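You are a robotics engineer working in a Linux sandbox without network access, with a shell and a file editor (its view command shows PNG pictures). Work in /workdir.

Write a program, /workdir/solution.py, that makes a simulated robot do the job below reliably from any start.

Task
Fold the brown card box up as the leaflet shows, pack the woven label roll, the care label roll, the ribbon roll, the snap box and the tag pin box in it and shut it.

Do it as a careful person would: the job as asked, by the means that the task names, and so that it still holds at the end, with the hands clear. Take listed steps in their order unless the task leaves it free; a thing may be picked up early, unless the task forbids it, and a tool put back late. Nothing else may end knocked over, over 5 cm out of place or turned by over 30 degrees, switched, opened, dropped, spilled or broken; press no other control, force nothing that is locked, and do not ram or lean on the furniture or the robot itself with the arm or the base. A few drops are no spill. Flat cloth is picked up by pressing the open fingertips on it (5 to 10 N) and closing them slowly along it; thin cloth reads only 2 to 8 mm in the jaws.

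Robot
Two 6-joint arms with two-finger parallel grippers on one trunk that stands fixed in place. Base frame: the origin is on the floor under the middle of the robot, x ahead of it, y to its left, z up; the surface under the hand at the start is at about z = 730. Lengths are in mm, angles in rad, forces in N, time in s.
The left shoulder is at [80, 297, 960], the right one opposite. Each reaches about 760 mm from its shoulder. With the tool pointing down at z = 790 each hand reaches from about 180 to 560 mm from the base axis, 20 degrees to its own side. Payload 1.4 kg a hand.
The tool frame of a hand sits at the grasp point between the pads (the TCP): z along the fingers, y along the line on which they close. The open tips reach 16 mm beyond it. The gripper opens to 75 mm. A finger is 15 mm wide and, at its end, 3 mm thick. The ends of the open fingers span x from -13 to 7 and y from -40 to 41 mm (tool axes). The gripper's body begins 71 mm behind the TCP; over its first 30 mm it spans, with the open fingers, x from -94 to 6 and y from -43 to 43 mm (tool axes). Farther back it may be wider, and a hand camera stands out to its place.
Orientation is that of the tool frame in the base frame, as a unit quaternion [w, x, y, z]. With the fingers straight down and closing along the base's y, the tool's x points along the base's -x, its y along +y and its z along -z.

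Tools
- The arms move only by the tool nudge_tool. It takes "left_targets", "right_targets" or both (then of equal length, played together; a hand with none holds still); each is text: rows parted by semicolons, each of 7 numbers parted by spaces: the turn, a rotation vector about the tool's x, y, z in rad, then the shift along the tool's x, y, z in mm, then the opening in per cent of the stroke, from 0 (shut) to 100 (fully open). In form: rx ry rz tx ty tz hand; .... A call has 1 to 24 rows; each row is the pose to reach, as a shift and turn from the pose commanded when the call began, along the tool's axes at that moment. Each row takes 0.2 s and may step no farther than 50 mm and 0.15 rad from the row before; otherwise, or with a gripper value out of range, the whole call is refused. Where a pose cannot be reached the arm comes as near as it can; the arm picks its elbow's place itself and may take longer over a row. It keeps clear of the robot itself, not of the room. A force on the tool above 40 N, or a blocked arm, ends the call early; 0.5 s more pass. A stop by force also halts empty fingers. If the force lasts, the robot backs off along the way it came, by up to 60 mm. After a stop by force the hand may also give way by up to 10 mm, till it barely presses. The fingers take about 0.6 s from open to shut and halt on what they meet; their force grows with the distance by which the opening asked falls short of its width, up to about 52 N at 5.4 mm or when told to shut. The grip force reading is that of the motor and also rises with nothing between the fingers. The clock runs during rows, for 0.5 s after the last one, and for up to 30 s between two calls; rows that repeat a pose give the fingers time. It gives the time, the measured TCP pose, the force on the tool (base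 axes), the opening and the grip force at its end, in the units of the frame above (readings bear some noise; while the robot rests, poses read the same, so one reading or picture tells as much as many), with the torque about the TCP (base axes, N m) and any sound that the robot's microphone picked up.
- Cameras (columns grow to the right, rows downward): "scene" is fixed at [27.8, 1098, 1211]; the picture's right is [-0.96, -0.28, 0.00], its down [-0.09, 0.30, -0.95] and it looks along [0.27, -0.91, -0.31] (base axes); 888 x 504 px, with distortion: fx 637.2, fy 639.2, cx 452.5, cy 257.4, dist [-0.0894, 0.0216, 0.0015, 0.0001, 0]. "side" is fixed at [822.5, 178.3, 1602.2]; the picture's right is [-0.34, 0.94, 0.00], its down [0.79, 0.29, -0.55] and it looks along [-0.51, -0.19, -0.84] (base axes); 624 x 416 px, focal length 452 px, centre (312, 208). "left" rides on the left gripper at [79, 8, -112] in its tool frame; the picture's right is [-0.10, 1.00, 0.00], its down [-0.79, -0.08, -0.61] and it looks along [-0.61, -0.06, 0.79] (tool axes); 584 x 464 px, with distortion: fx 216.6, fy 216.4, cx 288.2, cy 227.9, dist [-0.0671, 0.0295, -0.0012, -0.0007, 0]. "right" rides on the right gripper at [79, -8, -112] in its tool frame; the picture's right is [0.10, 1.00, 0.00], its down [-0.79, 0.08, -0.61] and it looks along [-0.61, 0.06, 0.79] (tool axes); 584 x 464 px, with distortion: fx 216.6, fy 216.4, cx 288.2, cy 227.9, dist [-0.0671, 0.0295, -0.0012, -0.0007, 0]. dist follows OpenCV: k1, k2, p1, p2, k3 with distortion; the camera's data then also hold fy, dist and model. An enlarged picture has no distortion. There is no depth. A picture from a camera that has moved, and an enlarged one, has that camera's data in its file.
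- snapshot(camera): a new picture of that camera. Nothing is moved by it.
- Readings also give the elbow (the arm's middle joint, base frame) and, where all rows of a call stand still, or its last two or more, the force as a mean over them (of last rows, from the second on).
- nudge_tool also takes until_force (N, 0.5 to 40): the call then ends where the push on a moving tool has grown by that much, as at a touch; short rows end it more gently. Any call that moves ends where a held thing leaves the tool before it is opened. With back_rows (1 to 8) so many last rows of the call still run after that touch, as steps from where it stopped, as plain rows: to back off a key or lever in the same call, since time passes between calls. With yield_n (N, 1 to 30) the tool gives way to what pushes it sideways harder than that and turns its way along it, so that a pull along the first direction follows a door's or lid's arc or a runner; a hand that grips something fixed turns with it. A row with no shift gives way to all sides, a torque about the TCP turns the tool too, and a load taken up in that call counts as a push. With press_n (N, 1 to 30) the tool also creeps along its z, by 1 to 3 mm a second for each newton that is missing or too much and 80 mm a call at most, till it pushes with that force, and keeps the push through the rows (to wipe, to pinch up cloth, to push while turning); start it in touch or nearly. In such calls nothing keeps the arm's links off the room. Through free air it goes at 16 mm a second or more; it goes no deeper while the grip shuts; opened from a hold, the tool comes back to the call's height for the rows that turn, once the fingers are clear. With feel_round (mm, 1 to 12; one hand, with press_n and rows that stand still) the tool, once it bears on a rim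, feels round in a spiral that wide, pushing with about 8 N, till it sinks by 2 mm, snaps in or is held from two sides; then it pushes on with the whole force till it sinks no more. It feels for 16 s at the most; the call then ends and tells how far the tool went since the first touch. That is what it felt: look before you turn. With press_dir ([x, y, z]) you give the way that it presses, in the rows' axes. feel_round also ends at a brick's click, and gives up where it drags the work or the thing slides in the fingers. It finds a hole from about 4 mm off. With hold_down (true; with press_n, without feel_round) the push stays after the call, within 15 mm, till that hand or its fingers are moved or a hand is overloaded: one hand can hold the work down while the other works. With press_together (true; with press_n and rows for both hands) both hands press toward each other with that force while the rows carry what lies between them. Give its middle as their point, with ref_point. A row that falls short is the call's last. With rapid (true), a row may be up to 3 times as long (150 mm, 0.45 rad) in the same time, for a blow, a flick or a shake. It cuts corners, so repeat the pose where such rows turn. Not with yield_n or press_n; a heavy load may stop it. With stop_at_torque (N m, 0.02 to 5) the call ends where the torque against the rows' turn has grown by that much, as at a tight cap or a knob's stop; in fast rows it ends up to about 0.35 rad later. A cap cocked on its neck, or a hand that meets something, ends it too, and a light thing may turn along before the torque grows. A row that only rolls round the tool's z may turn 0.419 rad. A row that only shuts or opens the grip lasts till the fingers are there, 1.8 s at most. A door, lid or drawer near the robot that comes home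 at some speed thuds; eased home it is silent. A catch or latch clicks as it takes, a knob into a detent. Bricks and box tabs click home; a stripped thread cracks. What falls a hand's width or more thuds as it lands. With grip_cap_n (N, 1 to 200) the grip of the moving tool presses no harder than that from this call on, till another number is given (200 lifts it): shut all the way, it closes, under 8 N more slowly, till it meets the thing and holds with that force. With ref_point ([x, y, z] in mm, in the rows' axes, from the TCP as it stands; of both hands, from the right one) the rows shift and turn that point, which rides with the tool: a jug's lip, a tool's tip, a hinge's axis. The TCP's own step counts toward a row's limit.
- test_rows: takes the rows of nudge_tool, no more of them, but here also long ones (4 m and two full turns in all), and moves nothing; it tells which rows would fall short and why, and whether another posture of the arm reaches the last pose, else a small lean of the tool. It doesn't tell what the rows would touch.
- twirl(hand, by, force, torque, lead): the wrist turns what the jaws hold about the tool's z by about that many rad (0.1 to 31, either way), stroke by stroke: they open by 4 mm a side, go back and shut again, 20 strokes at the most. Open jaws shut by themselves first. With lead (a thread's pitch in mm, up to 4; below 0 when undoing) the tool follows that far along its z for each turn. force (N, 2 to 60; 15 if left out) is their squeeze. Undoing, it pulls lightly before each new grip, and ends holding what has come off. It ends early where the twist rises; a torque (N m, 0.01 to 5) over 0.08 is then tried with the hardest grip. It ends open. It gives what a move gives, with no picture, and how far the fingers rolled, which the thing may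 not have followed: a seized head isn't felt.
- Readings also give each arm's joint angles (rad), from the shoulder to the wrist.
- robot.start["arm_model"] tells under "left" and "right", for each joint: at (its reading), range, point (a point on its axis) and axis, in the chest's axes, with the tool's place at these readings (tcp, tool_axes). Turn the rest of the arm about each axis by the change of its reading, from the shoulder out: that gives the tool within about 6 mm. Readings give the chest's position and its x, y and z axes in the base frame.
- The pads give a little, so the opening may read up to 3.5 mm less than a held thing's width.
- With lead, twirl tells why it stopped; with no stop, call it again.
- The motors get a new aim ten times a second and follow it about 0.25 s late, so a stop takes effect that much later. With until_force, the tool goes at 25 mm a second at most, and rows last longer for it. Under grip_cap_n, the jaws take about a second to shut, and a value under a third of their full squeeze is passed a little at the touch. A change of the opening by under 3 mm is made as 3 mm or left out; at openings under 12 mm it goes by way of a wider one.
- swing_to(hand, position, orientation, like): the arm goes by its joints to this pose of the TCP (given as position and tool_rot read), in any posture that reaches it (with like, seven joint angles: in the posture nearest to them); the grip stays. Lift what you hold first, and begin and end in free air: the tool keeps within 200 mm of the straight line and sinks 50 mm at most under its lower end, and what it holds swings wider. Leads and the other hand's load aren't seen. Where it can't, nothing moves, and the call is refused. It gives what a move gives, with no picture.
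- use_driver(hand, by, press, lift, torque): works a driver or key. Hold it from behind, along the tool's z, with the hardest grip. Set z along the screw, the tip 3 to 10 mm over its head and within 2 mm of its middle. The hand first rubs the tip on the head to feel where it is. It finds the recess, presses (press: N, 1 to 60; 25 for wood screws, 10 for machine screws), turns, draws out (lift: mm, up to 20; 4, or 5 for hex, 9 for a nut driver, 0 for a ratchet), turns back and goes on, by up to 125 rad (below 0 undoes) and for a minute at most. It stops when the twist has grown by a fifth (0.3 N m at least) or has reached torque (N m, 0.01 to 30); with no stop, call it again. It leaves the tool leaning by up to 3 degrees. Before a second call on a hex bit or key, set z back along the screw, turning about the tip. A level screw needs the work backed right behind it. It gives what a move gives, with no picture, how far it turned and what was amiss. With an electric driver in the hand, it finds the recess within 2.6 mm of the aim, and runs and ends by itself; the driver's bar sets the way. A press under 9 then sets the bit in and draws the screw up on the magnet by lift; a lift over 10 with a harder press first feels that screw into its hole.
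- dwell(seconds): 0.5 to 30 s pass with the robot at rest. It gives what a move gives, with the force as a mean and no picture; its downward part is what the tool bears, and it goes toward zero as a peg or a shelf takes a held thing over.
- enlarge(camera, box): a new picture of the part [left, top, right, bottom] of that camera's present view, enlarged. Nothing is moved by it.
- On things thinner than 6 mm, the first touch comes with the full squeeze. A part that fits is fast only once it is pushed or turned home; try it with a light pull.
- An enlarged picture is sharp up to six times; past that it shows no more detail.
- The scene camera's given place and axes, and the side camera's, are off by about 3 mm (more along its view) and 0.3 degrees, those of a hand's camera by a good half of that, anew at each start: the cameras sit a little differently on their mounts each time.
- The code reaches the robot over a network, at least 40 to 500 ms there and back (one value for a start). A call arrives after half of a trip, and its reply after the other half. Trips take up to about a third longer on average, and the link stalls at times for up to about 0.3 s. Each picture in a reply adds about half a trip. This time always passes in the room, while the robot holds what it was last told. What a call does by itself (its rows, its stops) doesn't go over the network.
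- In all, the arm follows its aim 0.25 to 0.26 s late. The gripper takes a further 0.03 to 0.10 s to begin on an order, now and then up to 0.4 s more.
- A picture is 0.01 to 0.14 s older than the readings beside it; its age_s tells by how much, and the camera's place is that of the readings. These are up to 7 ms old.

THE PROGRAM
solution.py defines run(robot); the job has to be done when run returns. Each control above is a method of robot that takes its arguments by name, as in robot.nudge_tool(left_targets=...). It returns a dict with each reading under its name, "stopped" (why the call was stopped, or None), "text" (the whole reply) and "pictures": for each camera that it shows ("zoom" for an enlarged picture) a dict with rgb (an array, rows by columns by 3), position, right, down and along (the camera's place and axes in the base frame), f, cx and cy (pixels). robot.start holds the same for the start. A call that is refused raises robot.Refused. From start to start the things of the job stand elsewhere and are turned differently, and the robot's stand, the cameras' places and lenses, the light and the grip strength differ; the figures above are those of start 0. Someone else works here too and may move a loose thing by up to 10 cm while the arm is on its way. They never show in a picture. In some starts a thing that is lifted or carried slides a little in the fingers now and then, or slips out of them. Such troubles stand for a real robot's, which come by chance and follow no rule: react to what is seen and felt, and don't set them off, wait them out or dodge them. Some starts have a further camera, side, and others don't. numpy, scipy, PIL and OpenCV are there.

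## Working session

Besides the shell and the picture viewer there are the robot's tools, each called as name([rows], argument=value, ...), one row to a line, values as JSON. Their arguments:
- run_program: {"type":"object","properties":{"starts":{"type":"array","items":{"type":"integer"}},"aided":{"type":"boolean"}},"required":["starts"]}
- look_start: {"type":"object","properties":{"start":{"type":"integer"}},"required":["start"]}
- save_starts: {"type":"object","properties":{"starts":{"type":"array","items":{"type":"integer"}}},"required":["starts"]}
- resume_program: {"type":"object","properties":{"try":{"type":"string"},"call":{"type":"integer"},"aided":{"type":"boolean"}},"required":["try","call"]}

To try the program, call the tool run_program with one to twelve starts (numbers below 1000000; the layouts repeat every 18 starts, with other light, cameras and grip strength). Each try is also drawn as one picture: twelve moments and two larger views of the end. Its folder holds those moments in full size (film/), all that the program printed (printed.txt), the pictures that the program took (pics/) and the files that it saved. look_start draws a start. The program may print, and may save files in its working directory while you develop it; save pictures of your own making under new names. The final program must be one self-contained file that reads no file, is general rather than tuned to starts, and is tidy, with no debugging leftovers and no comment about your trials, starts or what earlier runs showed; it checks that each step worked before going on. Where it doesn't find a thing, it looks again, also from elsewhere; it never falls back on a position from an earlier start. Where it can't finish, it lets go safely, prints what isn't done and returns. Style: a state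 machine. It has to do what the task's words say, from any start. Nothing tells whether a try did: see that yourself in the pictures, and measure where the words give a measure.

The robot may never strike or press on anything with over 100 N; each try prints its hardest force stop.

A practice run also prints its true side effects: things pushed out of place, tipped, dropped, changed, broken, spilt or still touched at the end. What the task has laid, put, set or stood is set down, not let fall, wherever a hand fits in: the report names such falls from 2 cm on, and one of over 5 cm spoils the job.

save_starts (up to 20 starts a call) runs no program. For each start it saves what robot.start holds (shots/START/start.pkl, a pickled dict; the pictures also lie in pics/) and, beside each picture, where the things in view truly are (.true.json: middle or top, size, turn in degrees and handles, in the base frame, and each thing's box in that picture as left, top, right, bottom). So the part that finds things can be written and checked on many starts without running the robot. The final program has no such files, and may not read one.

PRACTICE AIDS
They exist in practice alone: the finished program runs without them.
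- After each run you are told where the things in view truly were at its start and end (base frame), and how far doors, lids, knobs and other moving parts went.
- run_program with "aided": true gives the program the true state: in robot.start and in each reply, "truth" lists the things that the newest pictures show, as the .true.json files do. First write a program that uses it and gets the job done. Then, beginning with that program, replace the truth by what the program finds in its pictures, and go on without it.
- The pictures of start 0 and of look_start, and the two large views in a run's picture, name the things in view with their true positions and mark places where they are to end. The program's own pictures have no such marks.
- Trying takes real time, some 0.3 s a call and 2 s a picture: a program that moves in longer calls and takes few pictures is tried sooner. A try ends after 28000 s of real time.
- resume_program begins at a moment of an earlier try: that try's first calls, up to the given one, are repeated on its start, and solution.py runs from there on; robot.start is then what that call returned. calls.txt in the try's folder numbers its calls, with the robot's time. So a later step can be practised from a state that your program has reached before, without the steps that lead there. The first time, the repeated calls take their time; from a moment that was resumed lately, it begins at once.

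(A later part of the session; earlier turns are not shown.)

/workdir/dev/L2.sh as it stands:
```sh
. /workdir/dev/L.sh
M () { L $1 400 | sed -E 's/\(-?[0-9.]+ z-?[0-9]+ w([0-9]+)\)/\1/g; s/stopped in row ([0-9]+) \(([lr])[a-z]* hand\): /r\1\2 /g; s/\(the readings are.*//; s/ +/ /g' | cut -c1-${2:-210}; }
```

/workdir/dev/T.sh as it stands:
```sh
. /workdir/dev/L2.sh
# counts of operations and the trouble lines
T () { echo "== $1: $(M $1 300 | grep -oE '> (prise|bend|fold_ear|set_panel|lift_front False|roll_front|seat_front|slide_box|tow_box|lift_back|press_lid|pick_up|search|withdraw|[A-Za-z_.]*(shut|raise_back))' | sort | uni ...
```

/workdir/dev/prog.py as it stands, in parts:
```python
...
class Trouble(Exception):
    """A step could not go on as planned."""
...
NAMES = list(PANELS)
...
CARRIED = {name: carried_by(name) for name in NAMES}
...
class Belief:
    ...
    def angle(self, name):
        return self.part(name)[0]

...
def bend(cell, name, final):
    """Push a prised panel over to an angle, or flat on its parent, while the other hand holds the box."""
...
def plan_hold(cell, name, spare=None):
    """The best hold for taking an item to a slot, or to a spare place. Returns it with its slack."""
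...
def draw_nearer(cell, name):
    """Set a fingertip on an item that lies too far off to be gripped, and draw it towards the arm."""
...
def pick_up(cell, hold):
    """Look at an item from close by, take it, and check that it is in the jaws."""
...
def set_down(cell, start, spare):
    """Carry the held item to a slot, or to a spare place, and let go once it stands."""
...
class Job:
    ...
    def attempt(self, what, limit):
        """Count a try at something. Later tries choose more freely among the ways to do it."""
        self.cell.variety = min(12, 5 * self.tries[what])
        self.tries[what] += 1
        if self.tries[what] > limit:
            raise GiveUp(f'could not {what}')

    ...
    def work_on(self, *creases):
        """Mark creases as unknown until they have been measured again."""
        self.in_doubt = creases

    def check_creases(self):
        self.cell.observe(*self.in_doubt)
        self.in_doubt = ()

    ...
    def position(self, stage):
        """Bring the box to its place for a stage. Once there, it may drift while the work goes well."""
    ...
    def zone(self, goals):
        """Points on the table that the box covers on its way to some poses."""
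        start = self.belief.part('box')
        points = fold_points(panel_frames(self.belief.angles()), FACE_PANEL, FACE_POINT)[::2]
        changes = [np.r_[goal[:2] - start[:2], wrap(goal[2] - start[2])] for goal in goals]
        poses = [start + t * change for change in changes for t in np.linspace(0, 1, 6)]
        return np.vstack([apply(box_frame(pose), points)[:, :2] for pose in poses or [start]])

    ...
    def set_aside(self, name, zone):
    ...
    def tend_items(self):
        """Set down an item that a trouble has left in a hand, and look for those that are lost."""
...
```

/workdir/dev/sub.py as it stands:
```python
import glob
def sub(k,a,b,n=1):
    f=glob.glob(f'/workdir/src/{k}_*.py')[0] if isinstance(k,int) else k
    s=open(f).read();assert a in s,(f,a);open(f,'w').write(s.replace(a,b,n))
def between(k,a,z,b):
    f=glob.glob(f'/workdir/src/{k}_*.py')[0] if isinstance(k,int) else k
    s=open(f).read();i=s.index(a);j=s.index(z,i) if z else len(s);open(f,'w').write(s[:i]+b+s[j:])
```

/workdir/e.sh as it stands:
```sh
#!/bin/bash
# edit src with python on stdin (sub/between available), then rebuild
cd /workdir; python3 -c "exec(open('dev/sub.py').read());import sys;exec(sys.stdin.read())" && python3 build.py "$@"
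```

```bash
cd /workdir && ./e.sh dev calls=1500 <<'EOF'
sub(8,"""    def set_aside(self,name,zone):
        spare=""","""    def set_aside(self,name,zone):
        \"\"\"Carry an item to a spare place, or draw it within reach first. Returns whether it was carried.\"\"\"
        spare=""")
sub(8,"""            self.attempt(f'draw the {name} nearer',4);draw_nearer(self.cell,name)
        elif hold is None: raise Trouble(f'no way to move the {name} was found')
        else: set_down(self.cell,pick_up(self.cell,hold),spare)
""","""            self.attempt(f'draw the {name} nearer',4);draw_nearer(self.cell,name);return False
        if hold is None: raise Trouble(f'no way to move the {name} was found')
        set_down(self.cell,pick_up(self.cell,hold),spare)
        return True
""")
sub(8,"""        self.attempt(f'pack the {name}',9);self.position('contents');hold,slack=plan_hold(cell,name)
        tries=self.tries[f'pack the {name}']
        if slack<(2 if tries==1 else -3) and name in cell.items and tries%3: self.set_aside(name,self.zone([]));return self.pack
""","""        self.attempt(f'pack the {name}',12);self.position('contents');hold,slack=plan_hold(cell,name)
        tries=self.tries[f'pack the {name}'];is_last_resort=(self.detours[name]>1 or tries>7) and tries%2
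        if slack<(2 if tries==1 else -3) and name in cell.items and not is_last_resort:
            self.detours[name]+=self.set_aside(name,self.zone([]));return self.pack
""")
sub(8,"self.tries=Counter();self.prised","self.tries=Counter();self.detours=Counter();self.prised")
sub(8,"""        self.attempt(f'fold the {name}',14);self.tend_items();self.position(stage);self.work_on(*(NAMES[i] for i in CARRIED[name]))
        if self.belief.angle(name)>=20 or name in self.prised:
            self.prised.discard(name);bend(self.cell,name,final);self.check_creases();return
""","""        self.attempt(f'fold the {name}',20);self.tend_items();self.position(stage);self.work_on(*(NAMES[i] for i in CARRIED[name]))
        if self.belief.angle(name)>=20 or name in self.prised:
            self.prised.discard(name)
            try: bend(self.cell,name,final)
            except Moved: self.prised.add(name);raise
            self.check_creases();return
""")
EOF
grep -n "class Moved" -A3 src/*.py; grep -n "Moved" src/*.py | cut -c1-150; grep -n "def run\|resume\|pickle" dev/*.py | head -20; ls runs/158_start156/*.pkl | tail -30 | tr '\n' ' '; . dev/T.sh; M runs/158_start156 170 | tail -42 | head -26
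```

```text
3633 lines; long: []
src/1_base.py:25:class Moved(Trouble):
src/1_base.py-26-    """A thing is no longer where the step was planned for it."""
src/1_base.py-27-"§ Geometry"
src/1_base.py-28-def unit(v):
src/1_base.py:25:class Moved(Trouble):
src/5_cell.py:225:        if distance>14 or angle>0.08: raise Moved('the box has moved')
src/7_packing.py:105:        if not finds: cell.forget(name);raise Moved(f'the {name} is not where it was')
src/7_packing.py:108:        if apart(place,planned)[0]>16 or abs(turned)>0.2: raise Moved(f'the {name} has moved')
src/8_job.py:112:            except Moved: self.prised.add(name);raise
dev/caps_fit.py:1:import pickle,sys,re;sys.path.insert(0,'dev')
dev/caps_fit.py:5:L=pickle.load(open('runs/010_start15/log.pkl','rb'));AA=[];FR=[]
dev/core.py:1:import pickle,time,re
dev/core.py:112:        pickle.dump({k:v for k,v in s.__dict__.items() if k not in('robot','r','log')},open(name+'.pkl','wb'));print('SAVED',name,'call',s.n)
dev/dry.py:2:import sys,pickle,json,glob,traceback,time
dev/dry.py:9:        s.n=n;s.start=pickle.load(open(f'/workdir/shots/{n}/start.pkl','rb'));s.things=things(n);s.rows=s.calls=s.pics=0
dev/edge2.py:4:    S=pickle.load(open(f'/workdir/shots/{n}/start.pkl','rb'));b=Belief(S);I=[]
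dev/edge3.py:5:    S=pickle.load(open(f'/workdir/shots/{n}/start.pkl','rb'));b=Belief(S);P=[b.picture(cam,S['pictures'][cam]) for cam in('scene','left','right')]
dev/edge4.py:16:    S=pickle.load(open(f'/workdir/shots/{n}/start.pkl','rb'));b=Belief(S);P=[b.picture(cam,S['pictures'][cam]) for cam in('scene','left','right')]
dev/far.py:4:    S=pickle.load(open(f'/workdir/shots/{n}/start.pkl','rb'));b=Belief(S);P=[b.picture(cam,S['pictures'][cam]) for cam in('scene','left','right')]
dev/first.py:7:    s=pickle.load(open(f'/workdir/shots/{n}/start.pkl','rb'));b=Belief(s)
dev/fric_fit.py:1:import pickle,sys;sys.path.insert(0,'dev')
dev/fric_fit.py:12:  L=pickle.load(open(f'runs/{run}/log.pkl','rb'))
dev/itest.py:7:    d=pickle.load(open(f,'rb'));t=d['truth'].get(name)
dev/mload.py:1:import pickle,glob,sys,os,time
dev/mload.py:6:START=pickle.load(open('/workdir/shots/0/start.pkl','rb'))
dev/mload.py:9:    d=pickle.load(open(f,'rb'));c=Cell(R);b=c.belief;b.mean,b.cov,b.mount=d['mean'].copy(),d['cov'].copy(),d['mount']
dev/off.py:5:    d=pickle.load(open(f,'rb'));j=Job(R);c=j.cell;b=c.belief
dev/prog.py:3106:    def run(self):
dev/prog.py:3488:def run(robot):
runs/158_start156/s0448.pkl runs/158_start156/s0476.pkl runs/158_start156/s0495.pkl runs/158_start156/s0523.pkl runs/158_start156/s0543.pkl runs/158_start156/s0556.pkl runs/158_start156/s0571.pkl runs/158_start156/s0587.pkl runs/158_start156/s0612.pkl runs/158_start156/s0625.pkl runs/158_start156/s0648.pkl runs/158_start156/s0671.pkl runs/158_start156/s0681.pkl runs/158_start156/s0690.pkl runs/158_start156/s0718.pkl runs/158_start156/s0747.pkl runs/158_start156/s0776.pkl runs/158_start156/s0801.pkl runs/158_start156/s0828.pkl runs/158_start156/s0855.pkl runs/158_start156/s0882.pkl runs/158_start156/s0909.pkl runs/158_start156/s0936.pkl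 runs/158_start156/s0963.pkl runs/158_start156/s0990.pkl runs/158_start156/s1017.pkl runs/158_start156/s1044.pkl runs/158_start156/s1071.pkl runs/158_start156/s1098.pkl runs/158_start156/s1125.pkl [776]> search = (ribbon roll)
pack: the ribbon roll was not found
> withdraw 374,29,-178 
[801]> search = (ribbon roll)
pack: the ribbon roll was not found
> withdraw 375,29,-178 
[828]> search = (ribbon roll)
pack: the ribbon roll was not found
> withdraw 375,29,-178 
[855]> search = (ribbon roll)
pack: the ribbon roll was not found
> withdraw 375,29,-178 
[882]> search = (ribbon roll)
pack: the ribbon roll was not found
> withdraw 375,29,-178 
[909]> search = (ribbon roll)
pack: the ribbon roll was not found
> withdraw 376,29,-178 
[936]> search = (ribbon roll)
pack: the ribbon roll was not found
> withdraw 376,29,-178 
[963]> search = (ribbon roll)
pack: the ribbon roll was not found
> withdraw 375,29,-178 
[990]> search = (ribbon roll)
pack: the ribbon roll was not found
```

run_program(starts=[137,156,144,145,146,147,148,149,150,151,152,153], aided=true)

```text
start 137: the program ran to its end; ended at 1369 s after 745 calls; force stops 0; side effects: none; picture: runs/159_start137/film.png
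truly, at the start (base frame, mm): brown card box middle [371.0, 11.0, 731.0], turned -30.0 degrees; woven label roll middle [589.0, -211.0, 739.0], turned 108.0 degrees; brown card box inside top [372.0, 13.0, 733.0], turned -30.0 degrees; care label roll middle [623.0, -112.0, 740.0], turned -11.0 degrees; ribbon roll middle [588.0, 33.0, 738.0], turned -110.0 degrees; snap box middle [656.0, 255.0, 740.0], turned 94.0 degrees; tag pin box middle [681.0, 131.0, 740.0], turned -29.0 degrees; brown card box left lid wing middle [365.0, 218.0, 731.0], turned to 0.0 degrees (shut 90.0, open 0.0); brown card box left back ear middle [312.0, 148.0, 731.0], turned to 0.0 degrees (shut 90.0, open 0.0); brown card box lid middle [458.0, 162.0, 731.0], turned to -0.0 degrees (shut 90.0, open 0.0); brown card box lid flap middle [497.0, 230.0, 731.0], turned to 0.0 degrees (shut 90.0, open 0.0); brown card box back wall middle [416.0, 89.0, 731.0], turned to -0.0 degrees (shut 90.0, open 0.0); brown card box inner wall middle [301.0, -110.0, 731.0], turned to 0.0 degrees (shut 90.0, open 0.0); brown card box wall top middle [314.0, -88.0, 731.0], turned to -0.0 degrees (shut 90.0, open 0.0); brown card box front wall middle [327.0, -66.0, 731.0], turned to -0.0 degrees (shut 90.0, open 0.0); brown card box left side middle [268.0, 71.0, 731.0], turned to 0.0 degrees (shut 90.0, open 0.0)
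truly, at the end (base frame, mm): brown card box middle [380.0, -39.0, 731.0], turned -8.0 degrees; woven label roll middle [383.0, -13.0, 742.0], turned 132.0 degrees; brown card box inside top [380.0, -38.0, 733.0], turned -8.0 degrees; care label roll middle [330.0, -9.0, 743.0], turned 118.0 degrees; ribbon roll middle [438.0, -22.0, 741.0], turned -40.0 degrees; snap box middle [334.0, -60.0, 743.0], turned -3.0 degrees; tag pin box middle [413.0, -68.0, 743.0], turned 172.0 degrees; small square tray middle [320.0, 410.0, 741.0], turned -90.0 degrees; thread reel middle [365.0, 520.0, 757.0], turned 90.0 degrees; brown card box wall top middle [371.0, -102.0, 777.0], turned to 88.3 degrees (shut 90.0, open 0.0); brown card box front wall middle [371.0, -106.0, 754.0], turned to 89.4 degrees (shut 90.0, open 0.0); brown card box left front ear middle [304.0, -93.0, 754.0], turned to 89.6 degrees (shut 90.0, open 0.0); brown card box inner wall middle [372.0, -99.0, 755.0], turned to 90.8 degrees (shut 90.0, open 0.0); brown card box lid flap middle [372.0, -94.0, 753.0], turned to 84.7 degrees (shut 90.0, open 0.0); folded yellow t-shirt middle [525.0, 450.0, 761.0], turned -89.0 degrees; brown card box right front ear middle [438.0, -111.0, 754.0], turned to 89.6 degrees (shut 90.0, open 0.0)
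truly, parts that move: brown card box left lid wing turns from 90 (shut) to 0 (open) degrees: 0 at the start, 0 to 172 on the way, 96 at the end; brown card box left back ear turns from 90 (shut) to 0 (open) degrees: 0 at the start, -78.2 to 166 on the way, 89.4 at the end; brown card box lid turns from 90 (shut) to 0 (open) degrees: -0 at the start, -3.7 to 94.9 on the way, 94.9 at the end; brown card box lid flap turns from 90 (shut) to 0 (open) degrees: 0 at the start, 0 to 129 on the way, 84.7 at the end; brown card box back wall turns from 90 (shut) to 0 (open) degrees: -0 at the start, -1.5 to 90.6 on the way, 87.4 at the end; brown card box inner wall turns from 90 (shut) to 0 (open) degrees: 0 at the start, -0.3 to 111.1 on the way, 90.8 at the end; brown card box wall top turns from 90 (shut) to 0 (open) degrees: -0 at the start, -0.4 to 99.1 on the way, 88.3 at the end; brown card box front wall turns from 90 (shut) to 0 (open) degrees: -0 at the start, -0.1 to 91 on the way, 89.4 at the end

start 156: the program ran to its end; ended at 1494 s after 805 calls; force stops 0; side effects: none; picture: runs/159_start156/film.png
truly, at the start (base frame, mm): brown card box middle [439.0, -25.0, 731.0], turned -158.0 degrees; woven label roll middle [709.0, -210.0, 739.0], turned -125.0 degrees; brown card box inside top [440.0, -27.0, 733.0], turned -158.0 degrees; care label roll middle [714.0, -290.0, 740.0], turned -98.0 degrees; ribbon roll middle [704.0, -82.0, 738.0], turned 87.0 degrees; snap box middle [688.0, 78.0, 740.0], turned -137.0 degrees; tag pin box middle [585.0, 214.0, 740.0], turned 155.0 degrees; brown card box right back ear middle [361.0, -152.0, 731.0], turned to 0.0 degrees (shut 90.0, open 0.0); brown card box right lid wing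 middle [403.0, -229.0, 731.0], turned to 0.0 degrees (shut 90.0, open 0.0); brown card box right side middle [328.0, -70.0, 731.0], turned to 0.0 degrees (shut 90.0, open 0.0); brown card box back wall middle [472.0, -108.0, 731.0], turned to -0.0 degrees (shut 90.0, open 0.0); brown card box inner wall middle [387.0, 105.0, 731.0], turned to 0.0 degrees (shut 90.0, open 0.0); brown card box wall top middle [396.0, 82.0, 731.0], turned to -0.0 degrees (shut 90.0, open 0.0); brown card box front wall middle [406.0, 58.0, 731.0], turned to -0.0 degrees (shut 90.0, open 0.0); brown card box right front ear middle [294.0, 16.0, 731.0], turned to -0.0 degrees (shut 90.0, open 0.0); brown card box lid middle [503.0, -186.0, 731.0], turned to -0.0 degrees (shut 90.0, open 0.0)
truly, at the end (base frame, mm): brown card box middle [384.0, 29.0, 731.0], turned -179.0 degrees; woven label roll middle [385.0, 3.0, 742.0], turned -122.0 degrees; brown card box inside top [384.0, 27.0, 733.0], turned -179.0 degrees; care label roll middle [443.0, 0.0, 743.0], turned -125.0 degrees; ribbon roll middle [329.0, -1.0, 741.0], turned 43.0 degrees; snap box middle [342.0, 55.0, 743.0], turned -179.0 degrees; tag pin box middle [423.0, 51.0, 743.0], turned -179.0 degrees; small square tray middle [420.0, 360.0, 741.0], turned -90.0 degrees; spare label bundle middle [385.0, 472.0, 742.0], turned -84.0 degrees; thread reel middle [465.0, 470.0, 757.0], turned 90.0 degrees; brown card box wall top middle [382.0, 92.0, 777.0], turned to 89.5 degrees (shut 90.0, open 0.0); brown card box right front ear middle [315.0, 91.0, 754.0], turned to 89.6 degrees (shut 90.0, open 0.0); brown card box front wall middle [382.0, 96.0, 754.0], turned to 89.3 degrees (shut 90.0, open 0.0); brown card box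 inner wall middle [383.0, 89.0, 754.0], turned to 89.6 degrees (shut 90.0, open 0.0); brown card box lid flap middle [383.0, 84.0, 753.0], turned to 84.7 degrees (shut 90.0, open 0.0); brown card box left front ear middle [450.0, 94.0, 754.0], turned to 89.6 degrees (shut 90.0, open 0.0)
truly, parts that move: brown card box right back ear turns from 90 (shut) to 0 (open) degrees: 0 at the start, -28.3 to 172 on the way, 90 at the end; brown card box right lid wing turns from 90 (shut) to 0 (open) degrees: 0 at the start, 0 to 172 on the way, 90 at the end; brown card box right side turns from 90 (shut) to 0 (open) degrees: 0 at the start, 0 to 149.7 on the way, 90.5 at the end; brown card box back wall turns from 90 (shut) to 0 (open) degrees: -0 at the start, -1.5 to 90.6 on the way, 87.4 at the end; brown card box inner wall turns from 90 (shut) to 0 (open) degrees: 0 at the start, -0.1 to 110.8 on the way, 89.6 at the end; brown card box wall top turns from 90 (shut) to 0 (open) degrees: -0 at the start, -0.1 to 98.7 on the way, 89.5 at the end; brown card box front wall turns from 90 (shut) to 0 (open) degrees: -0 at the start, -0.2 to 91.3 on the way, 89.3 at the end; brown card box right front ear turns from 90 (shut) to 0 (open) degrees: -0 at the start, -28.1 to 159 on the way, 89.6 at the end

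start 144: the program ran to its end; ended at 1311 s after 719 calls; force stops 0; side effects: none; picture: runs/159_start144/film.png
truly, at the start (base frame, mm): brown card box middle [298.0, 76.0, 731.0], turned 165.0 degrees; woven label roll middle [548.0, 106.0, 739.0], turned 156.0 degrees; brown card box inside top [297.0, 74.0, 733.0], turned 165.0 degrees; care label roll middle [503.0, 11.0, 740.0], turned -30.0 degrees; ribbon roll middle [464.0, 189.0, 738.0], turned -179.0 degrees; snap box middle [585.0, -54.0, 740.0], turned 93.0 degrees; tag pin box middle [476.0, 308.0, 740.0], turned 46.0 degrees; brown card box left lid wing middle [359.0, -122.0, 731.0], turned to 0.0 degrees (shut 90.0, open 0.0); brown card box lid middle [254.0, -92.0, 731.0], turned to -0.0 degrees (shut 90.0, open 0.0); brown card box left back ear middle [390.0, -40.0, 731.0], turned to 0.0 degrees (shut 90.0, open 0.0); brown card box back wall middle [275.0, -10.0, 731.0], turned to -0.0 degrees (shut 90.0, open 0.0); brown card box lid flap middle [234.0, -169.0, 731.0], turned to 0.0 degrees (shut 90.0, open 0.0); brown card box left side middle [413.0, 46.0, 731.0], turned to 0.0 degrees (shut 90.0, open 0.0); brown card box right lid wing middle [148.0, -67.0, 731.0], turned to 0.0 degrees (shut 90.0, open 0.0); brown card box inner wall middle [333.0, 212.0, 731.0], turned to 0.0 degrees (shut 90.0, open 0.0); brown card box right back ear middle [160.0, 20.0, 731.0], turned to 0.0 degrees (shut 90.0, open 0.0)
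truly, at the end (base frame, mm): brown card box middle [378.0, 31.0, 731.0], turned -176.0 degrees; woven label roll middle [321.0, 2.0, 742.0], turned 114.0 degrees; brown card box inside top [378.0, 29.0, 733.0], turned -176.0 degrees; care label roll middle [380.0, 2.0, 743.0], turned 78.0 degrees; ribbon roll middle [434.0, 11.0, 741.0], turned 155.0 degrees; snap box middle [338.0, 51.0, 743.0], turned -178.0 degrees; tag pin box middle [414.0, 60.0, 743.0], turned 4.0 degrees; small square tray middle [270.0, 460.0, 741.0], turned -90.0 degrees; brown card box wall top middle [373.0, 94.0, 777.0], turned to 88.3 degrees (shut 90.0, open 0.0); brown card box right front ear middle [305.0, 89.0, 754.0], turned to 89.6 degrees (shut 90.0, open 0.0); folded yellow t-shirt middle [475.0, 501.0, 761.0], turned -89.0 degrees; brown card box front wall middle [373.0, 97.0, 754.0], turned to 89.3 degrees (shut 90.0, open 0.0); brown card box inner wall middle [373.0, 90.0, 755.0], turned to 90.8 degrees (shut 90.0, open 0.0); brown card box lid flap middle [374.0, 86.0, 752.0], turned to 83.9 degrees (shut 90.0, open 0.0); folded yellow t-shirt middle [485.0, 505.0, 740.0], turned -91.0 degrees; brown card box left front ear middle [441.0, 99.0, 754.0], turned to 89.6 degrees (shut 90.0, open 0.0)
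truly, parts that move: brown card box left lid wing turns from 90 (shut) to 0 (open) degrees: 0 at the start, 0 to 172 on the way, 96.8 at the end; brown card box lid turns from 90 (shut) to 0 (open) degrees: -0 at the start, -0.8 to 95.6 on the way, 95.6 at the end; brown card box left back ear turns from 90 (shut) to 0 (open) degrees: 0 at the start, -9.9 to 155.7 on the way, 89.4 at the end; brown card box back wall turns from 90 (shut) to 0 (open) degrees: -0 at the start, -1.7 to 90.6 on the way, 87.4 at the end; brown card box lid flap turns from 90 (shut) to 0 (open) degrees: 0 at the start, 0 to 110 on the way, 83.9 at the end; brown card box left side turns from 90 (shut) to 0 (open) degrees: 0 at the start, 0 to 147.7 on the way, 90 at the end; brown card box right lid wing turns from 90 (shut) to 0 (open) degrees: 0 at the start, 0 to 172 on the way, 89.7 at the end; brown card box inner wall turns from 90 (shut) to 0 (open) degrees: 0 at the start, -1.5 to 111.6 on the way, 90.8 at the end

start 145: the program ran to its end; ended at 1333 s after 724 calls; force stops 0; side effects: none; picture: runs/159_start145/film.png
truly, at the start (base frame, mm): brown card box middle [360.0, 204.0, 731.0], turned 172.0 degrees; woven label roll middle [483.0, -118.0, 739.0], turned -84.0 degrees; brown card box inside top [359.0, 202.0, 733.0], turned 172.0 degrees; care label roll middle [565.0, -11.0, 740.0], turned 88.0 degrees; ribbon roll middle [514.0, 71.0, 738.0], turned -3.0 degrees; snap box middle [567.0, 251.0, 740.0], turned -143.0 degrees; tag pin box middle [640.0, 373.0, 740.0], turned 1.0 degrees; brown card box lid flap middle [323.0, -46.0, 731.0], turned to 0.0 degrees (shut 90.0, open 0.0); brown card box lid middle [334.0, 32.0, 731.0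], turned to -0.0 degrees (shut 90.0, open 0.0); brown card box right lid wing middle [226.0, 46.0, 731.0], turned to 0.0 degrees (shut 90.0, open 0.0); brown card box right front ear middle [255.0, 312.0, 731.0], turned to -0.0 degrees (shut 90.0, open 0.0); brown card box right side middle [242.0, 221.0, 731.0], turned to 0.0 degrees (shut 90.0, open 0.0); brown card box front wall middle [373.0, 292.0, 731.0], turned to -0.0 degrees (shut 90.0, open 0.0); brown card box wall top middle [377.0, 318.0, 731.0], turned to -0.0 degrees (shut 90.0, open 0.0); brown card box inner wall middle [380.0, 343.0, 731.0], turned to 0.0 degrees (shut 90.0, open 0.0); brown card box left lid wing middle [441.0, 14.0, 731.0], turned to 0.0 degrees (shut 90.0, open 0.0)
truly, at the end (base frame, mm): brown card box middle [387.0, 34.0, 731.0], turned -176.0 degrees; woven label roll middle [332.0, 4.0, 742.0], turned -67.0 degrees; brown card box inside top [387.0, 33.0, 733.0], turned -176.0 degrees; care label roll middle [386.0, 5.0, 743.0], turned 78.0 degrees; ribbon roll middle [442.0, 14.0, 741.0], turned 77.0 degrees; snap box middle [341.0, 59.0, 743.0], turned -175.0 degrees; tag pin box middle [420.0, 64.0, 743.0], turned 4.0 degrees; small square tray middle [320.0, 510.0, 741.0], turned -90.0 degrees; brown card box wall top middle [382.0, 98.0, 777.0], turned to 89.2 degrees (shut 90.0, open 0.0); brown card box right front ear middle [315.0, 92.0, 754.0], turned to 89.6 degrees (shut 90.0, open 0.0); brown card box front wall middle [382.0, 101.0, 754.0], turned to 89.3 degrees (shut 90.0, open 0.0); brown card box inner wall middle [382.0, 94.0, 755.0], turned to 89.8 degrees (shut 90.0, open 0.0); brown card box lid flap middle [383.0, 89.0, 752.0], turned to 84.1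 degrees (shut 90.0, open 0.0); brown card box left front ear middle [450.0, 103.0, 754.0], turned to 89.6 degrees (shut 90.0, open 0.0); thread reel middle [365.0, 620.0, 757.0], turned 90.0 degrees; brown card box right back ear middle [322.0, -34.0, 754.0], turned to 89.5 degrees (shut 90.0, open 0.0)
truly, parts that move: brown card box lid flap turns from 90 (shut) to 0 (open) degrees: 0 at the start, 0 to 119.5 on the way, 84.1 at the end; brown card box lid turns from 90 (shut) to 0 (open) degrees: -0 at the start, -5.3 to 95.4 on the way, 95.4 at the end; brown card box right lid wing turns from 90 (shut) to 0 (open) degrees: 0 at the start, 0 to 172 on the way, 90.1 at the end; brown card box right front ear turns from 90 (shut) to 0 (open) degrees: -0 at the start, -78.9 to 167.9 on the way, 89.6 at the end; brown card box right side turns from 90 (shut) to 0 (open) degrees: 0 at the start, 0 to 161.3 on the way, 90.8 at the end; brown card box front wall turns from 90 (shut) to 0 (open) degrees: -0 at the start, -0.2 to 91.2 on the way, 89.3 at the end; brown card box wall top turns from 90 (shut) to 0 (open) degrees: -0 at the start, -0.3 to 99.1 on the way, 89.2 at the end; brown card box inner wall turns from 90 (shut) to 0 (open) degrees: 0 at the start, -0.3 to 104.1 on the way, 89.8 at the end

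start 146: the program ran to its end; ended at 1301 s after 731 calls; force stops 0; side effects: none; picture: runs/159_start146/film.png
truly, at the start (base frame, mm): brown card box middle [383.0, 56.0, 731.0], turned 179.0 degrees; woven label roll middle [649.0, -163.0, 739.0], turned -44.0 degrees; brown card box inside top [383.0, 55.0, 733.0], turned 179.0 degrees; care label roll middle [672.0, -25.0, 740.0], turned 43.0 degrees; ribbon roll middle [595.0, 93.0, 738.0], turned 7.0 degrees; snap box middle [587.0, 339.0, 740.0], turned -136.0 degrees; tag pin box middle [645.0, 163.0, 740.0], turned 81.0 degrees; brown card box inner wall middle [386.0, 197.0, 731.0], turned to 0.0 degrees (shut 90.0, open 0.0); brown card box wall top middle [385.0, 171.0, 731.0], turned to -0.0 degrees (shut 90.0, open 0.0); brown card box right front ear middle [266.0, 151.0, 731.0], turned to -0.0 degrees (shut 90.0, open 0.0); brown card box right back ear middle [262.0, -30.0, 731.0], turned to 0.0 degrees (shut 90.0, open 0.0); brown card box front wall middle [385.0, 146.0, 731.0], turned to -0.0 degrees (shut 90.0, open 0.0); brown card box right lid wing middle [270.0, -117.0, 731.0], turned to 0.0 degrees (shut 90.0, open 0.0); brown card box right side middle [264.0, 59.0, 731.0], turned to 0.0 degrees (shut 90.0, open 0.0); brown card box back wall middle [381.0, -33.0, 731.0], turned to -0.0 degrees (shut 90.0, open 0.0); brown card box lid middle [379.0, -117.0, 731.0], turned to -0.0 degrees (shut 90.0, open 0.0)
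truly, at the end (base frame, mm): brown card box middle [385.0, 27.0, 731.0], turned -177.0 degrees; woven label roll middle [382.0, -1.0, 742.0], turned -24.0 degrees; brown card box inside top [385.0, 25.0, 733.0], turned -177.0 degrees; care label roll middle [439.0, 2.0, 743.0], turned -13.0 degrees; ribbon roll middle [329.0, 3.0, 741.0], turned -125.0 degrees; snap box middle [342.0, 55.0, 743.0], turned -178.0 degrees; tag pin box middle [418.0, 59.0, 743.0], turned 3.0 degrees; small square tray middle [370.0, 460.0, 741.0], turned -90.0 degrees; brown card box wall top middle [381.0, 90.0, 777.0], turned to 89.1 degrees (shut 90.0, open 0.0); brown card box right front ear middle [313.0, 86.0, 754.0], turned to 89.6 degrees (shut 90.0, open 0.0); brown card box front wall middle [381.0, 94.0, 754.0], turned to 89.3 degrees (shut 90.0, open 0.0); spare label bundle middle [335.0, 572.0, 742.0], turned -84.0 degrees; brown card box inner wall middle [381.0, 86.0, 755.0], turned to 90.0 degrees (shut 90.0, open 0.0); thread reel middle [415.0, 570.0, 757.0], turned 90.0 degrees; brown card box lid flap middle [381.0, 82.0, 752.0], turned to 83.9 degrees (shut 90.0, open 0.0); brown card box left front ear middle [449.0, 94.0, 754.0], turned to 89.6 degrees (shut 90.0, open 0.0)
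truly, parts that move: brown card box inner wall turns from 90 (shut) to 0 (open) degrees: 0 at the start, -0.3 to 100.5 on the way, 90 at the end; brown card box wall top turns from 90 (shut) to 0 (open) degrees: -0 at the start, -0.4 to 98.9 on the way, 89.1 at the end; brown card box right front ear turns from 90 (shut) to 0 (open) degrees: -0 at the start, -26 to 171.1 on the way, 89.6 at the end; brown card box right back ear turns from 90 (shut) to 0 (open) degrees: 0 at the start, -26.1 to 168.4 on the way, 89.5 at the end; brown card box front wall turns from 90 (shut) to 0 (open) degrees: -0 at the start, -0.1 to 90.8 on the way, 89.3 at the end; brown card box right lid wing turns from 90 (shut) to 0 (open) degrees: 0 at the start, 0 to 172 on the way, 89.7 at the end; brown card box right side turns from 90 (shut) to 0 (open) degrees: 0 at the start, 0 to 148.7 on the way, 90.4 at the end; brown card box back wall turns from 90 (shut) to 0 (open) degrees: -0 at the start, -1.9 to 90.6 on the way, 87.4 at the end

start 147: the program ran to its end; ended at 1501 s after 704 calls; force stops 0; side effects: none; picture: runs/159_start147/film.png
truly, at the start (base frame, mm): brown card box middle [426.0, -85.0, 731.0], turned 166.0 degrees; woven label roll middle [621.0, -258.0, 739.0], turned 13.0 degrees; brown card box inside top [426.0, -86.0, 733.0], turned 166.0 degrees; care label roll middle [639.0, -140.0, 740.0], turned 100.0 degrees; ribbon roll middle [678.0, 53.0, 738.0], turned -177.0 degrees; snap box middle [488.0, 138.0, 740.0], turned -102.0 degrees; tag pin box middle [638.0, -40.0, 740.0], turned -68.0 degrees; brown card box right front ear middle [333.0, 33.0, 731.0], turned to -0.0 degrees (shut 90.0, open 0.0); brown card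 box right side middle [311.0, -56.0, 731.0], turned to 0.0 degrees (shut 90.0, open 0.0); brown card box inner wall middle [460.0, 52.0, 731.0], turned to 0.0 degrees (shut 90.0, open 0.0); brown card box wall top middle [454.0, 27.0, 731.0], turned to -0.0 degrees (shut 90.0, open 0.0); brown card box front wall middle [448.0, 2.0, 731.0], turned to -0.0 degrees (shut 90.0, open 0.0); brown card box right back ear middle [289.0, -142.0, 731.0], turned to 0.0 degrees (shut 90.0, open 0.0); brown card box right lid wing middle [278.0, -229.0, 731.0], turned to 0.0 degrees (shut 90.0, open 0.0); brown card box back wall middle [405.0, -171.0, 731.0], turned to -0.0 degrees (shut 90.0, open 0.0); brown card box lid middle [384.0, -253.0, 731.0], turned to -0.0 degrees (shut 90.0, open 0.0)
truly, at the end (base frame, mm): brown card box middle [379.0, 25.0, 731.0], turned -177.0 degrees; woven label roll middle [378.0, -4.0, 742.0], turned 47.0 degrees; brown card box inside top [379.0, 23.0, 733.0], turned -177.0 degrees; care label roll middle [434.0, 2.0, 743.0], turned 43.0 degrees; ribbon roll middle [322.0, -3.0, 741.0], turned 81.0 degrees; snap box middle [337.0, 50.0, 743.0], turned -175.0 degrees; tag pin box middle [411.0, 46.0, 743.0], turned 3.0 degrees; small square tray middle [370.0, 360.0, 741.0], turned -90.0 degrees; spare label bundle middle [335.0, 472.0, 742.0], turned -84.0 degrees; thread reel middle [415.0, 470.0, 757.0], turned 90.0 degrees; brown card box wall top middle [375.0, 88.0, 777.0], turned to 89.1 degrees (shut 90.0, open 0.0); brown card box right front ear middle [307.0, 84.0, 754.0], turned to 89.6 degrees (shut 90.0, open 0.0); brown card box front wall middle [375.0, 92.0, 754.0], turned to 89.4 degrees (shut 90.0, open 0.0); brown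 card box inner wall middle [375.0, 85.0, 754.0], turned to 91.3 degrees (shut 90.0, open 0.0); brown card box lid flap middle [376.0, 81.0, 752.0], turned to 82.3 degrees (shut 90.0, open 0.0); brown card box left front ear middle [443.0, 92.0, 754.0], turned to 89.6 degrees (shut 90.0, open 0.0)
truly, parts that move: brown card box right front ear turns from 90 (shut) to 0 (open) degrees: -0 at the start, -78.9 to 171.3 on the way, 89.6 at the end; brown card box right side turns from 90 (shut) to 0 (open) degrees: 0 at the start, 0 to 161.4 on the way, 90.2 at the end; brown card box inner wall turns from 90 (shut) to 0 (open) degrees: 0 at the start, -0.6 to 111.2 on the way, 91.3 at the end; brown card box wall top turns from 90 (shut) to 0 (open) degrees: -0 at the start, -0.2 to 98.9 on the way, 89.1 at the end; brown card box front wall turns from 90 (shut) to 0 (open) degrees: -0 at the start, -0.2 to 91.3 on the way, 89.4 at the end; brown card box right back ear turns from 90 (shut) to 0 (open) degrees: 0 at the start, -78.8 to 167 on the way, 89.6 at the end; brown card box right lid wing turns from 90 (shut) to 0 (open) degrees: 0 at the start, 0 to 172 on the way, 90 at the end; brown card box back wall turns from 90 (shut) to 0 (open) degrees: -0 at the start, -1.4 to 90.7 on the way, 87.4 at the end

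start 148: the program ran to its end; ended at 1275 s after 669 calls; force stops 0; side effects: none; picture: runs/159_start148/film.png
truly, at the start (base frame, mm): brown card box middle [379.0, 28.0, 731.0], turned 177.0 degrees; woven label roll middle [491.0, -284.0, 739.0], turned 12.0 degrees; brown card box inside top [379.0, 26.0, 733.0], turned 177.0 degrees; care label roll middle [602.0, -163.0, 740.0], turned -83.0 degrees; ribbon roll middle [576.0, 24.0, 738.0], turned -171.0 degrees; snap box middle [693.0, 242.0, 740.0], turned 122.0 degrees; tag pin box middle [600.0, 123.0, 740.0], turned -125.0 degrees; spare label bundle middle [335.0, 522.0, 742.0], turned -84.0 degrees; small square tray middle [370.0, 410.0, 741.0], turned -90.0 degrees; thread reel middle [415.0, 520.0, 757.0], turned 90.0 degrees; brown card box lid flap middle [367.0, -225.0, 731.0], turned to 0.0 degrees (shut 90.0, open 0.0); folded yellow t-shirt middle [575.0, 450.0, 761.0], turned -89.0 degrees; folded yellow t-shirt middle [585.0, 454.0, 740.0], turned -91.0 degrees; brown card box inner wall middle [386.0, 168.0, 731.0], turned to 0.0 degrees (shut 90.0, open 0.0); brown card box right lid wing middle [262.0, -143.0, 731.0], turned to 0.0 degrees (shut 90.0, open 0.0); brown card box lid middle [371.0, -146.0, 731.0], turned to -0.0 degrees (shut 90.0, open 0.0)
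truly, at the end (base frame, mm): brown card box middle [385.0, 37.0, 731.0], turned -175.0 degrees; woven label roll middle [330.0, 7.0, 742.0], turned 62.0 degrees; brown card box inside top [385.0, 35.0, 733.0], turned -175.0 degrees; care label roll middle [385.0, 7.0, 743.0], turned -64.0 degrees; ribbon roll middle [441.0, 17.0, 741.0], turned -151.0 degrees; snap box middle [344.0, 62.0, 743.0], turned 5.0 degrees; tag pin box middle [417.0, 70.0, 743.0], turned -174.0 degrees; small square tray middle [370.0, 410.0, 741.0], turned -90.0 degrees; spare label bundle middle [335.0, 522.0, 742.0], turned -84.0 degrees; thread reel middle [415.0, 520.0, 757.0], turned 90.0 degrees; brown card box wall top middle [379.0, 100.0, 777.0], turned to 89.2 degrees (shut 90.0, open 0.0); brown card box right front ear middle [312.0, 94.0, 754.0], turned to 89.6 degrees (shut 90.0, open 0.0); brown card box front wall middle [379.0, 103.0, 754.0], turned to 89.3 degrees (shut 90.0, open 0.0); brown card box inner wall middle [379.0, 96.0, 755.0], turned to 89.9 degrees (shut 90.0, open 0.0); brown card box lid flap middle [380.0, 92.0, 753.0], turned to 84.6 degrees (shut 90.0, open 0.0); brown card box left front ear middle [447.0, 106.0, 754.0], turned to 89.6 degrees (shut 90.0, open 0.0)
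truly, parts that move: brown card box lid flap turns from 90 (shut) to 0 (open) degrees: 0 at the start, 0 to 137 on the way, 84.6 at the end; brown card box inner wall turns from 90 (shut) to 0 (open) degrees: 0 at the start, -0.4 to 111.1 on the way, 89.9 at the end; brown card box right lid wing turns from 90 (shut) to 0 (open) degrees: 0 at the start, 0 to 172 on the way, 89.7 at the end; brown card box lid turns from 90 (shut) to 0 (open) degrees: -0 at the start, -3.4 to 95 on the way, 95 at the end; brown card box wall top turns from 90 (shut) to 0 (open) degrees: -0 at the start, -0.2 to 98.7 on the way, 89.2 at the end; brown card box front wall turns from 90 (shut) to 0 (open) degrees: -0 at the start, -0.1 to 90.7 on the way, 89.3 at the end; brown card box back wall turns from 90 (shut) to 0 (open) degrees: -0 at the start, -1.2 to 90.6 on the way, 87.4 at the end; brown card box left front ear turns from 90 (shut) to 0 (open) degrees: -0 at the start, -35.7 to 160.4 on the way, 89.6 at the end

start 149: the program ran to its end; ended at 1236 s after 714 calls; force stops 0; side effects: none; picture: runs/159_start149/film.png
truly, at the start (base frame, mm): brown card box middle [327.0, 156.0, 731.0], turned 165.0 degrees; woven label roll middle [448.0, -174.0, 739.0], turned -93.0 degrees; brown card box inside top [327.0, 154.0, 733.0], turned 165.0 degrees; care label roll middle [504.0, -13.0, 740.0], turned 75.0 degrees; ribbon roll middle [549.0, 76.0, 738.0], turned 100.0 degrees; snap box middle [524.0, 168.0, 740.0], turned 53.0 degrees; tag pin box middle [537.0, 279.0, 740.0], turned 174.0 degrees; brown card box left lid wing middle [387.0, -42.0, 731.0], turned to 0.0 degrees (shut 90.0, open 0.0); brown card box lid flap middle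 [263.0, -89.0, 731.0], turned to 0.0 degrees (shut 90.0, open 0.0); brown card box lid middle [283.0, -12.0, 731.0], turned to -0.0 degrees (shut 90.0, open 0.0); brown card box wall top middle [356.0, 267.0, 731.0], turned to -0.0 degrees (shut 90.0, open 0.0); brown card box front wall middle [350.0, 242.0, 731.0], turned to -0.0 degrees (shut 90.0, open 0.0); brown card box inner wall middle [363.0, 292.0, 731.0], turned to 0.0 degrees (shut 90.0, open 0.0); brown card box left back ear middle [420.0, 40.0, 731.0], turned to 0.0 degrees (shut 90.0, open 0.0); brown card box back wall middle [304.0, 69.0, 731.0], turned to -0.0 degrees (shut 90.0, open 0.0); brown card box right front ear middle [235.0, 275.0, 731.0], turned to -0.0 degrees (shut 90.0, open 0.0)
truly, at the end (base frame, mm): brown card box middle [392.0, 29.0, 731.0], turned -175.0 degrees; woven label roll middle [335.0, -2.0, 742.0], turned -60.0 degrees; brown card box inside top [393.0, 28.0, 733.0], turned -175.0 degrees; care label roll middle [391.0, -4.0, 743.0], turned 94.0 degrees; ribbon roll middle [449.0, 10.0, 741.0], turned 43.0 degrees; snap box middle [351.0, 50.0, 743.0], turned -176.0 degrees; tag pin box middle [427.0, 58.0, 743.0], turned 4.0 degrees; small square tray middle [270.0, 510.0, 741.0], turned -90.0 degrees; brown card box wall top middle [387.0, 93.0, 777.0], turned to 89.1 degrees (shut 90.0, open 0.0); brown card box right front ear middle [320.0, 87.0, 754.0], turned to 89.6 degrees (shut 90.0, open 0.0); brown card box front wall middle [387.0, 96.0, 754.0], turned to 89.4 degrees (shut 90.0, open 0.0); brown card box inner wall middle [388.0, 89.0, 755.0], turned to 90.3 degrees (shut 90.0, open 0.0); brown card box lid flap middle [388.0, 85.0, 752.0], turned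 to 83.6 degrees (shut 90.0, open 0.0); folded yellow t-shirt middle [475.0, 550.0, 761.0], turned -89.0 degrees; brown card box left front ear middle [455.0, 98.0, 754.0], turned to 89.6 degrees (shut 90.0, open 0.0); thread reel middle [315.0, 620.0, 757.0], turned 90.0 degrees
truly, parts that move: brown card box left lid wing turns from 90 (shut) to 0 (open) degrees: 0 at the start, 0 to 172 on the way, 96.3 at the end; brown card box lid flap turns from 90 (shut) to 0 (open) degrees: 0 at the start, 0 to 125.7 on the way, 83.6 at the end; brown card box lid turns from 90 (shut) to 0 (open) degrees: -0 at the start, -0.4 to 95.7 on the way, 95.7 at the end; brown card box wall top turns from 90 (shut) to 0 (open) degrees: -0 at the start, -0.4 to 99 on the way, 89.1 at the end; brown card box front wall turns from 90 (shut) to 0 (open) degrees: -0 at the start, -0.2 to 91.1 on the way, 89.4 at the end; brown card box inner wall turns from 90 (shut) to 0 (open) degrees: 0 at the start, -0.3 to 109.6 on the way, 90.3 at the end; brown card box left back ear turns from 90 (shut) to 0 (open) degrees: 0 at the start, -15.4 to 162.6 on the way, 89.4 at the end; brown card box back wall turns from 90 (shut) to 0 (open) degrees: -0 at the start, -1.6 to 90.6 on the way, 87.4 at the end

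start 150: the program ran to its end; ended at 1255 s after 736 calls; force stops 0; side effects: none; picture: runs/159_start150/film.png
truly, at the start (base frame, mm): brown card box middle [326.0, 84.0, 731.0], turned 149.0 degrees; woven label roll middle [503.0, -228.0, 739.0], turned -2.0 degrees; brown card box inside top [325.0, 82.0, 733.0], turned 149.0 degrees; care label roll middle [425.0, -132.0, 740.0], turned 92.0 degrees; ribbon roll middle [533.0, -12.0, 738.0], turned 151.0 degrees; snap box middle [551.0, 72.0, 740.0], turned 71.0 degrees; tag pin box middle [546.0, 266.0, 740.0], turned -179.0 degrees; brown card box left lid wing middle [330.0, -123.0, 731.0], turned to 0.0 degrees (shut 90.0, open 0.0); brown card box left back ear middle [383.0, -53.0, 731.0], turned to 0.0 degrees (shut 90.0, open 0.0); brown card box lid middle [238.0, -65.0, 731.0], turned to -0.0 degrees (shut 90.0, open 0.0); brown card box back wall middle [281.0, 7.0, 731.0], turned to -0.0 degrees (shut 90.0, open 0.0); brown card box lid flap middle [197.0, -134.0, 731.0], turned to 0.0 degrees (shut 90.0, open 0.0); brown card box left side middle [429.0, 23.0, 731.0], turned to 0.0 degrees (shut 90.0, open 0.0); brown card box right lid wing middle [143.0, -12.0, 731.0], turned to 0.0 degrees (shut 90.0, open 0.0); brown card box right side middle [224.0, 145.0, 731.0], turned to 0.0 degrees (shut 90.0, open 0.0); brown card box right back ear middle [179.0, 68.0, 731.0], turned to 0.0 degrees (shut 90.0, open 0.0)
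truly, at the end (base frame, mm): brown card box middle [375.0, 28.0, 731.0], turned -176.0 degrees; woven label roll middle [320.0, 2.0, 742.0], turned 46.0 degrees; brown card box inside top [375.0, 27.0, 733.0], turned -176.0 degrees; care label roll middle [374.0, 1.0, 743.0], turned -98.0 degrees; ribbon roll middle [432.0, 5.0, 741.0], turned 92.0 degrees; snap box middle [332.0, 55.0, 743.0], turned 4.0 degrees; tag pin box middle [410.0, 57.0, 743.0], turned -176.0 degrees; small square tray middle [270.0, 410.0, 741.0], turned -90.0 degrees; thread reel middle [315.0, 520.0, 757.0], turned 90.0 degrees; folded yellow t-shirt middle [475.0, 451.0, 761.0], turned -89.0 degrees; brown card box wall top middle [371.0, 92.0, 777.0], turned to 86.9 degrees (shut 90.0, open 0.0); folded yellow t-shirt middle [485.0, 455.0, 740.0], turned -91.0 degrees; brown card box right front ear middle [303.0, 87.0, 754.0], turned to 89.6 degrees (shut 90.0, open 0.0); brown card box front wall middle [371.0, 95.0, 754.0], turned to 89.4 degrees (shut 90.0, open 0.0); brown card box inner wall middle [371.0, 88.0, 755.0], turned to 92.2 degrees (shut 90.0, open 0.0); brown card box lid flap middle [371.0, 83.0, 752.0], turned to 84.2 degrees (shut 90.0, open 0.0)
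truly, parts that move: brown card box left lid wing turns from 90 (shut) to 0 (open) degrees: 0 at the start, 0 to 172 on the way, 97.1 at the end; brown card box left back ear turns from 90 (shut) to 0 (open) degrees: 0 at the start, -26.4 to 155.5 on the way, 89.4 at the end; brown card box lid turns from 90 (shut) to 0 (open) degrees: -0 at the start, -0.3 to 95.4 on the way, 95.4 at the end; brown card box back wall turns from 90 (shut) to 0 (open) degrees: -0 at the start, -1.2 to 90.6 on the way, 87.4 at the end; brown card box lid flap turns from 90 (shut) to 0 (open) degrees: 0 at the start, 0 to 127.7 on the way, 84.2 at the end; brown card box left side turns from 90 (shut) to 0 (open) degrees: 0 at the start, 0 to 148.6 on the way, 89.1 at the end; brown card box right lid wing turns from 90 (shut) to 0 (open) degrees: 0 at the start, 0 to 172 on the way, 89.5 at the end; brown card box right side turns from 90 (shut) to 0 (open) degrees: 0 at the start, 0 to 161.4 on the way, 89.4 at the end

start 151: the program ran to its end; ended at 1178 s after 639 calls; force stops 0; side effects: none; picture: runs/159_start151/film.png
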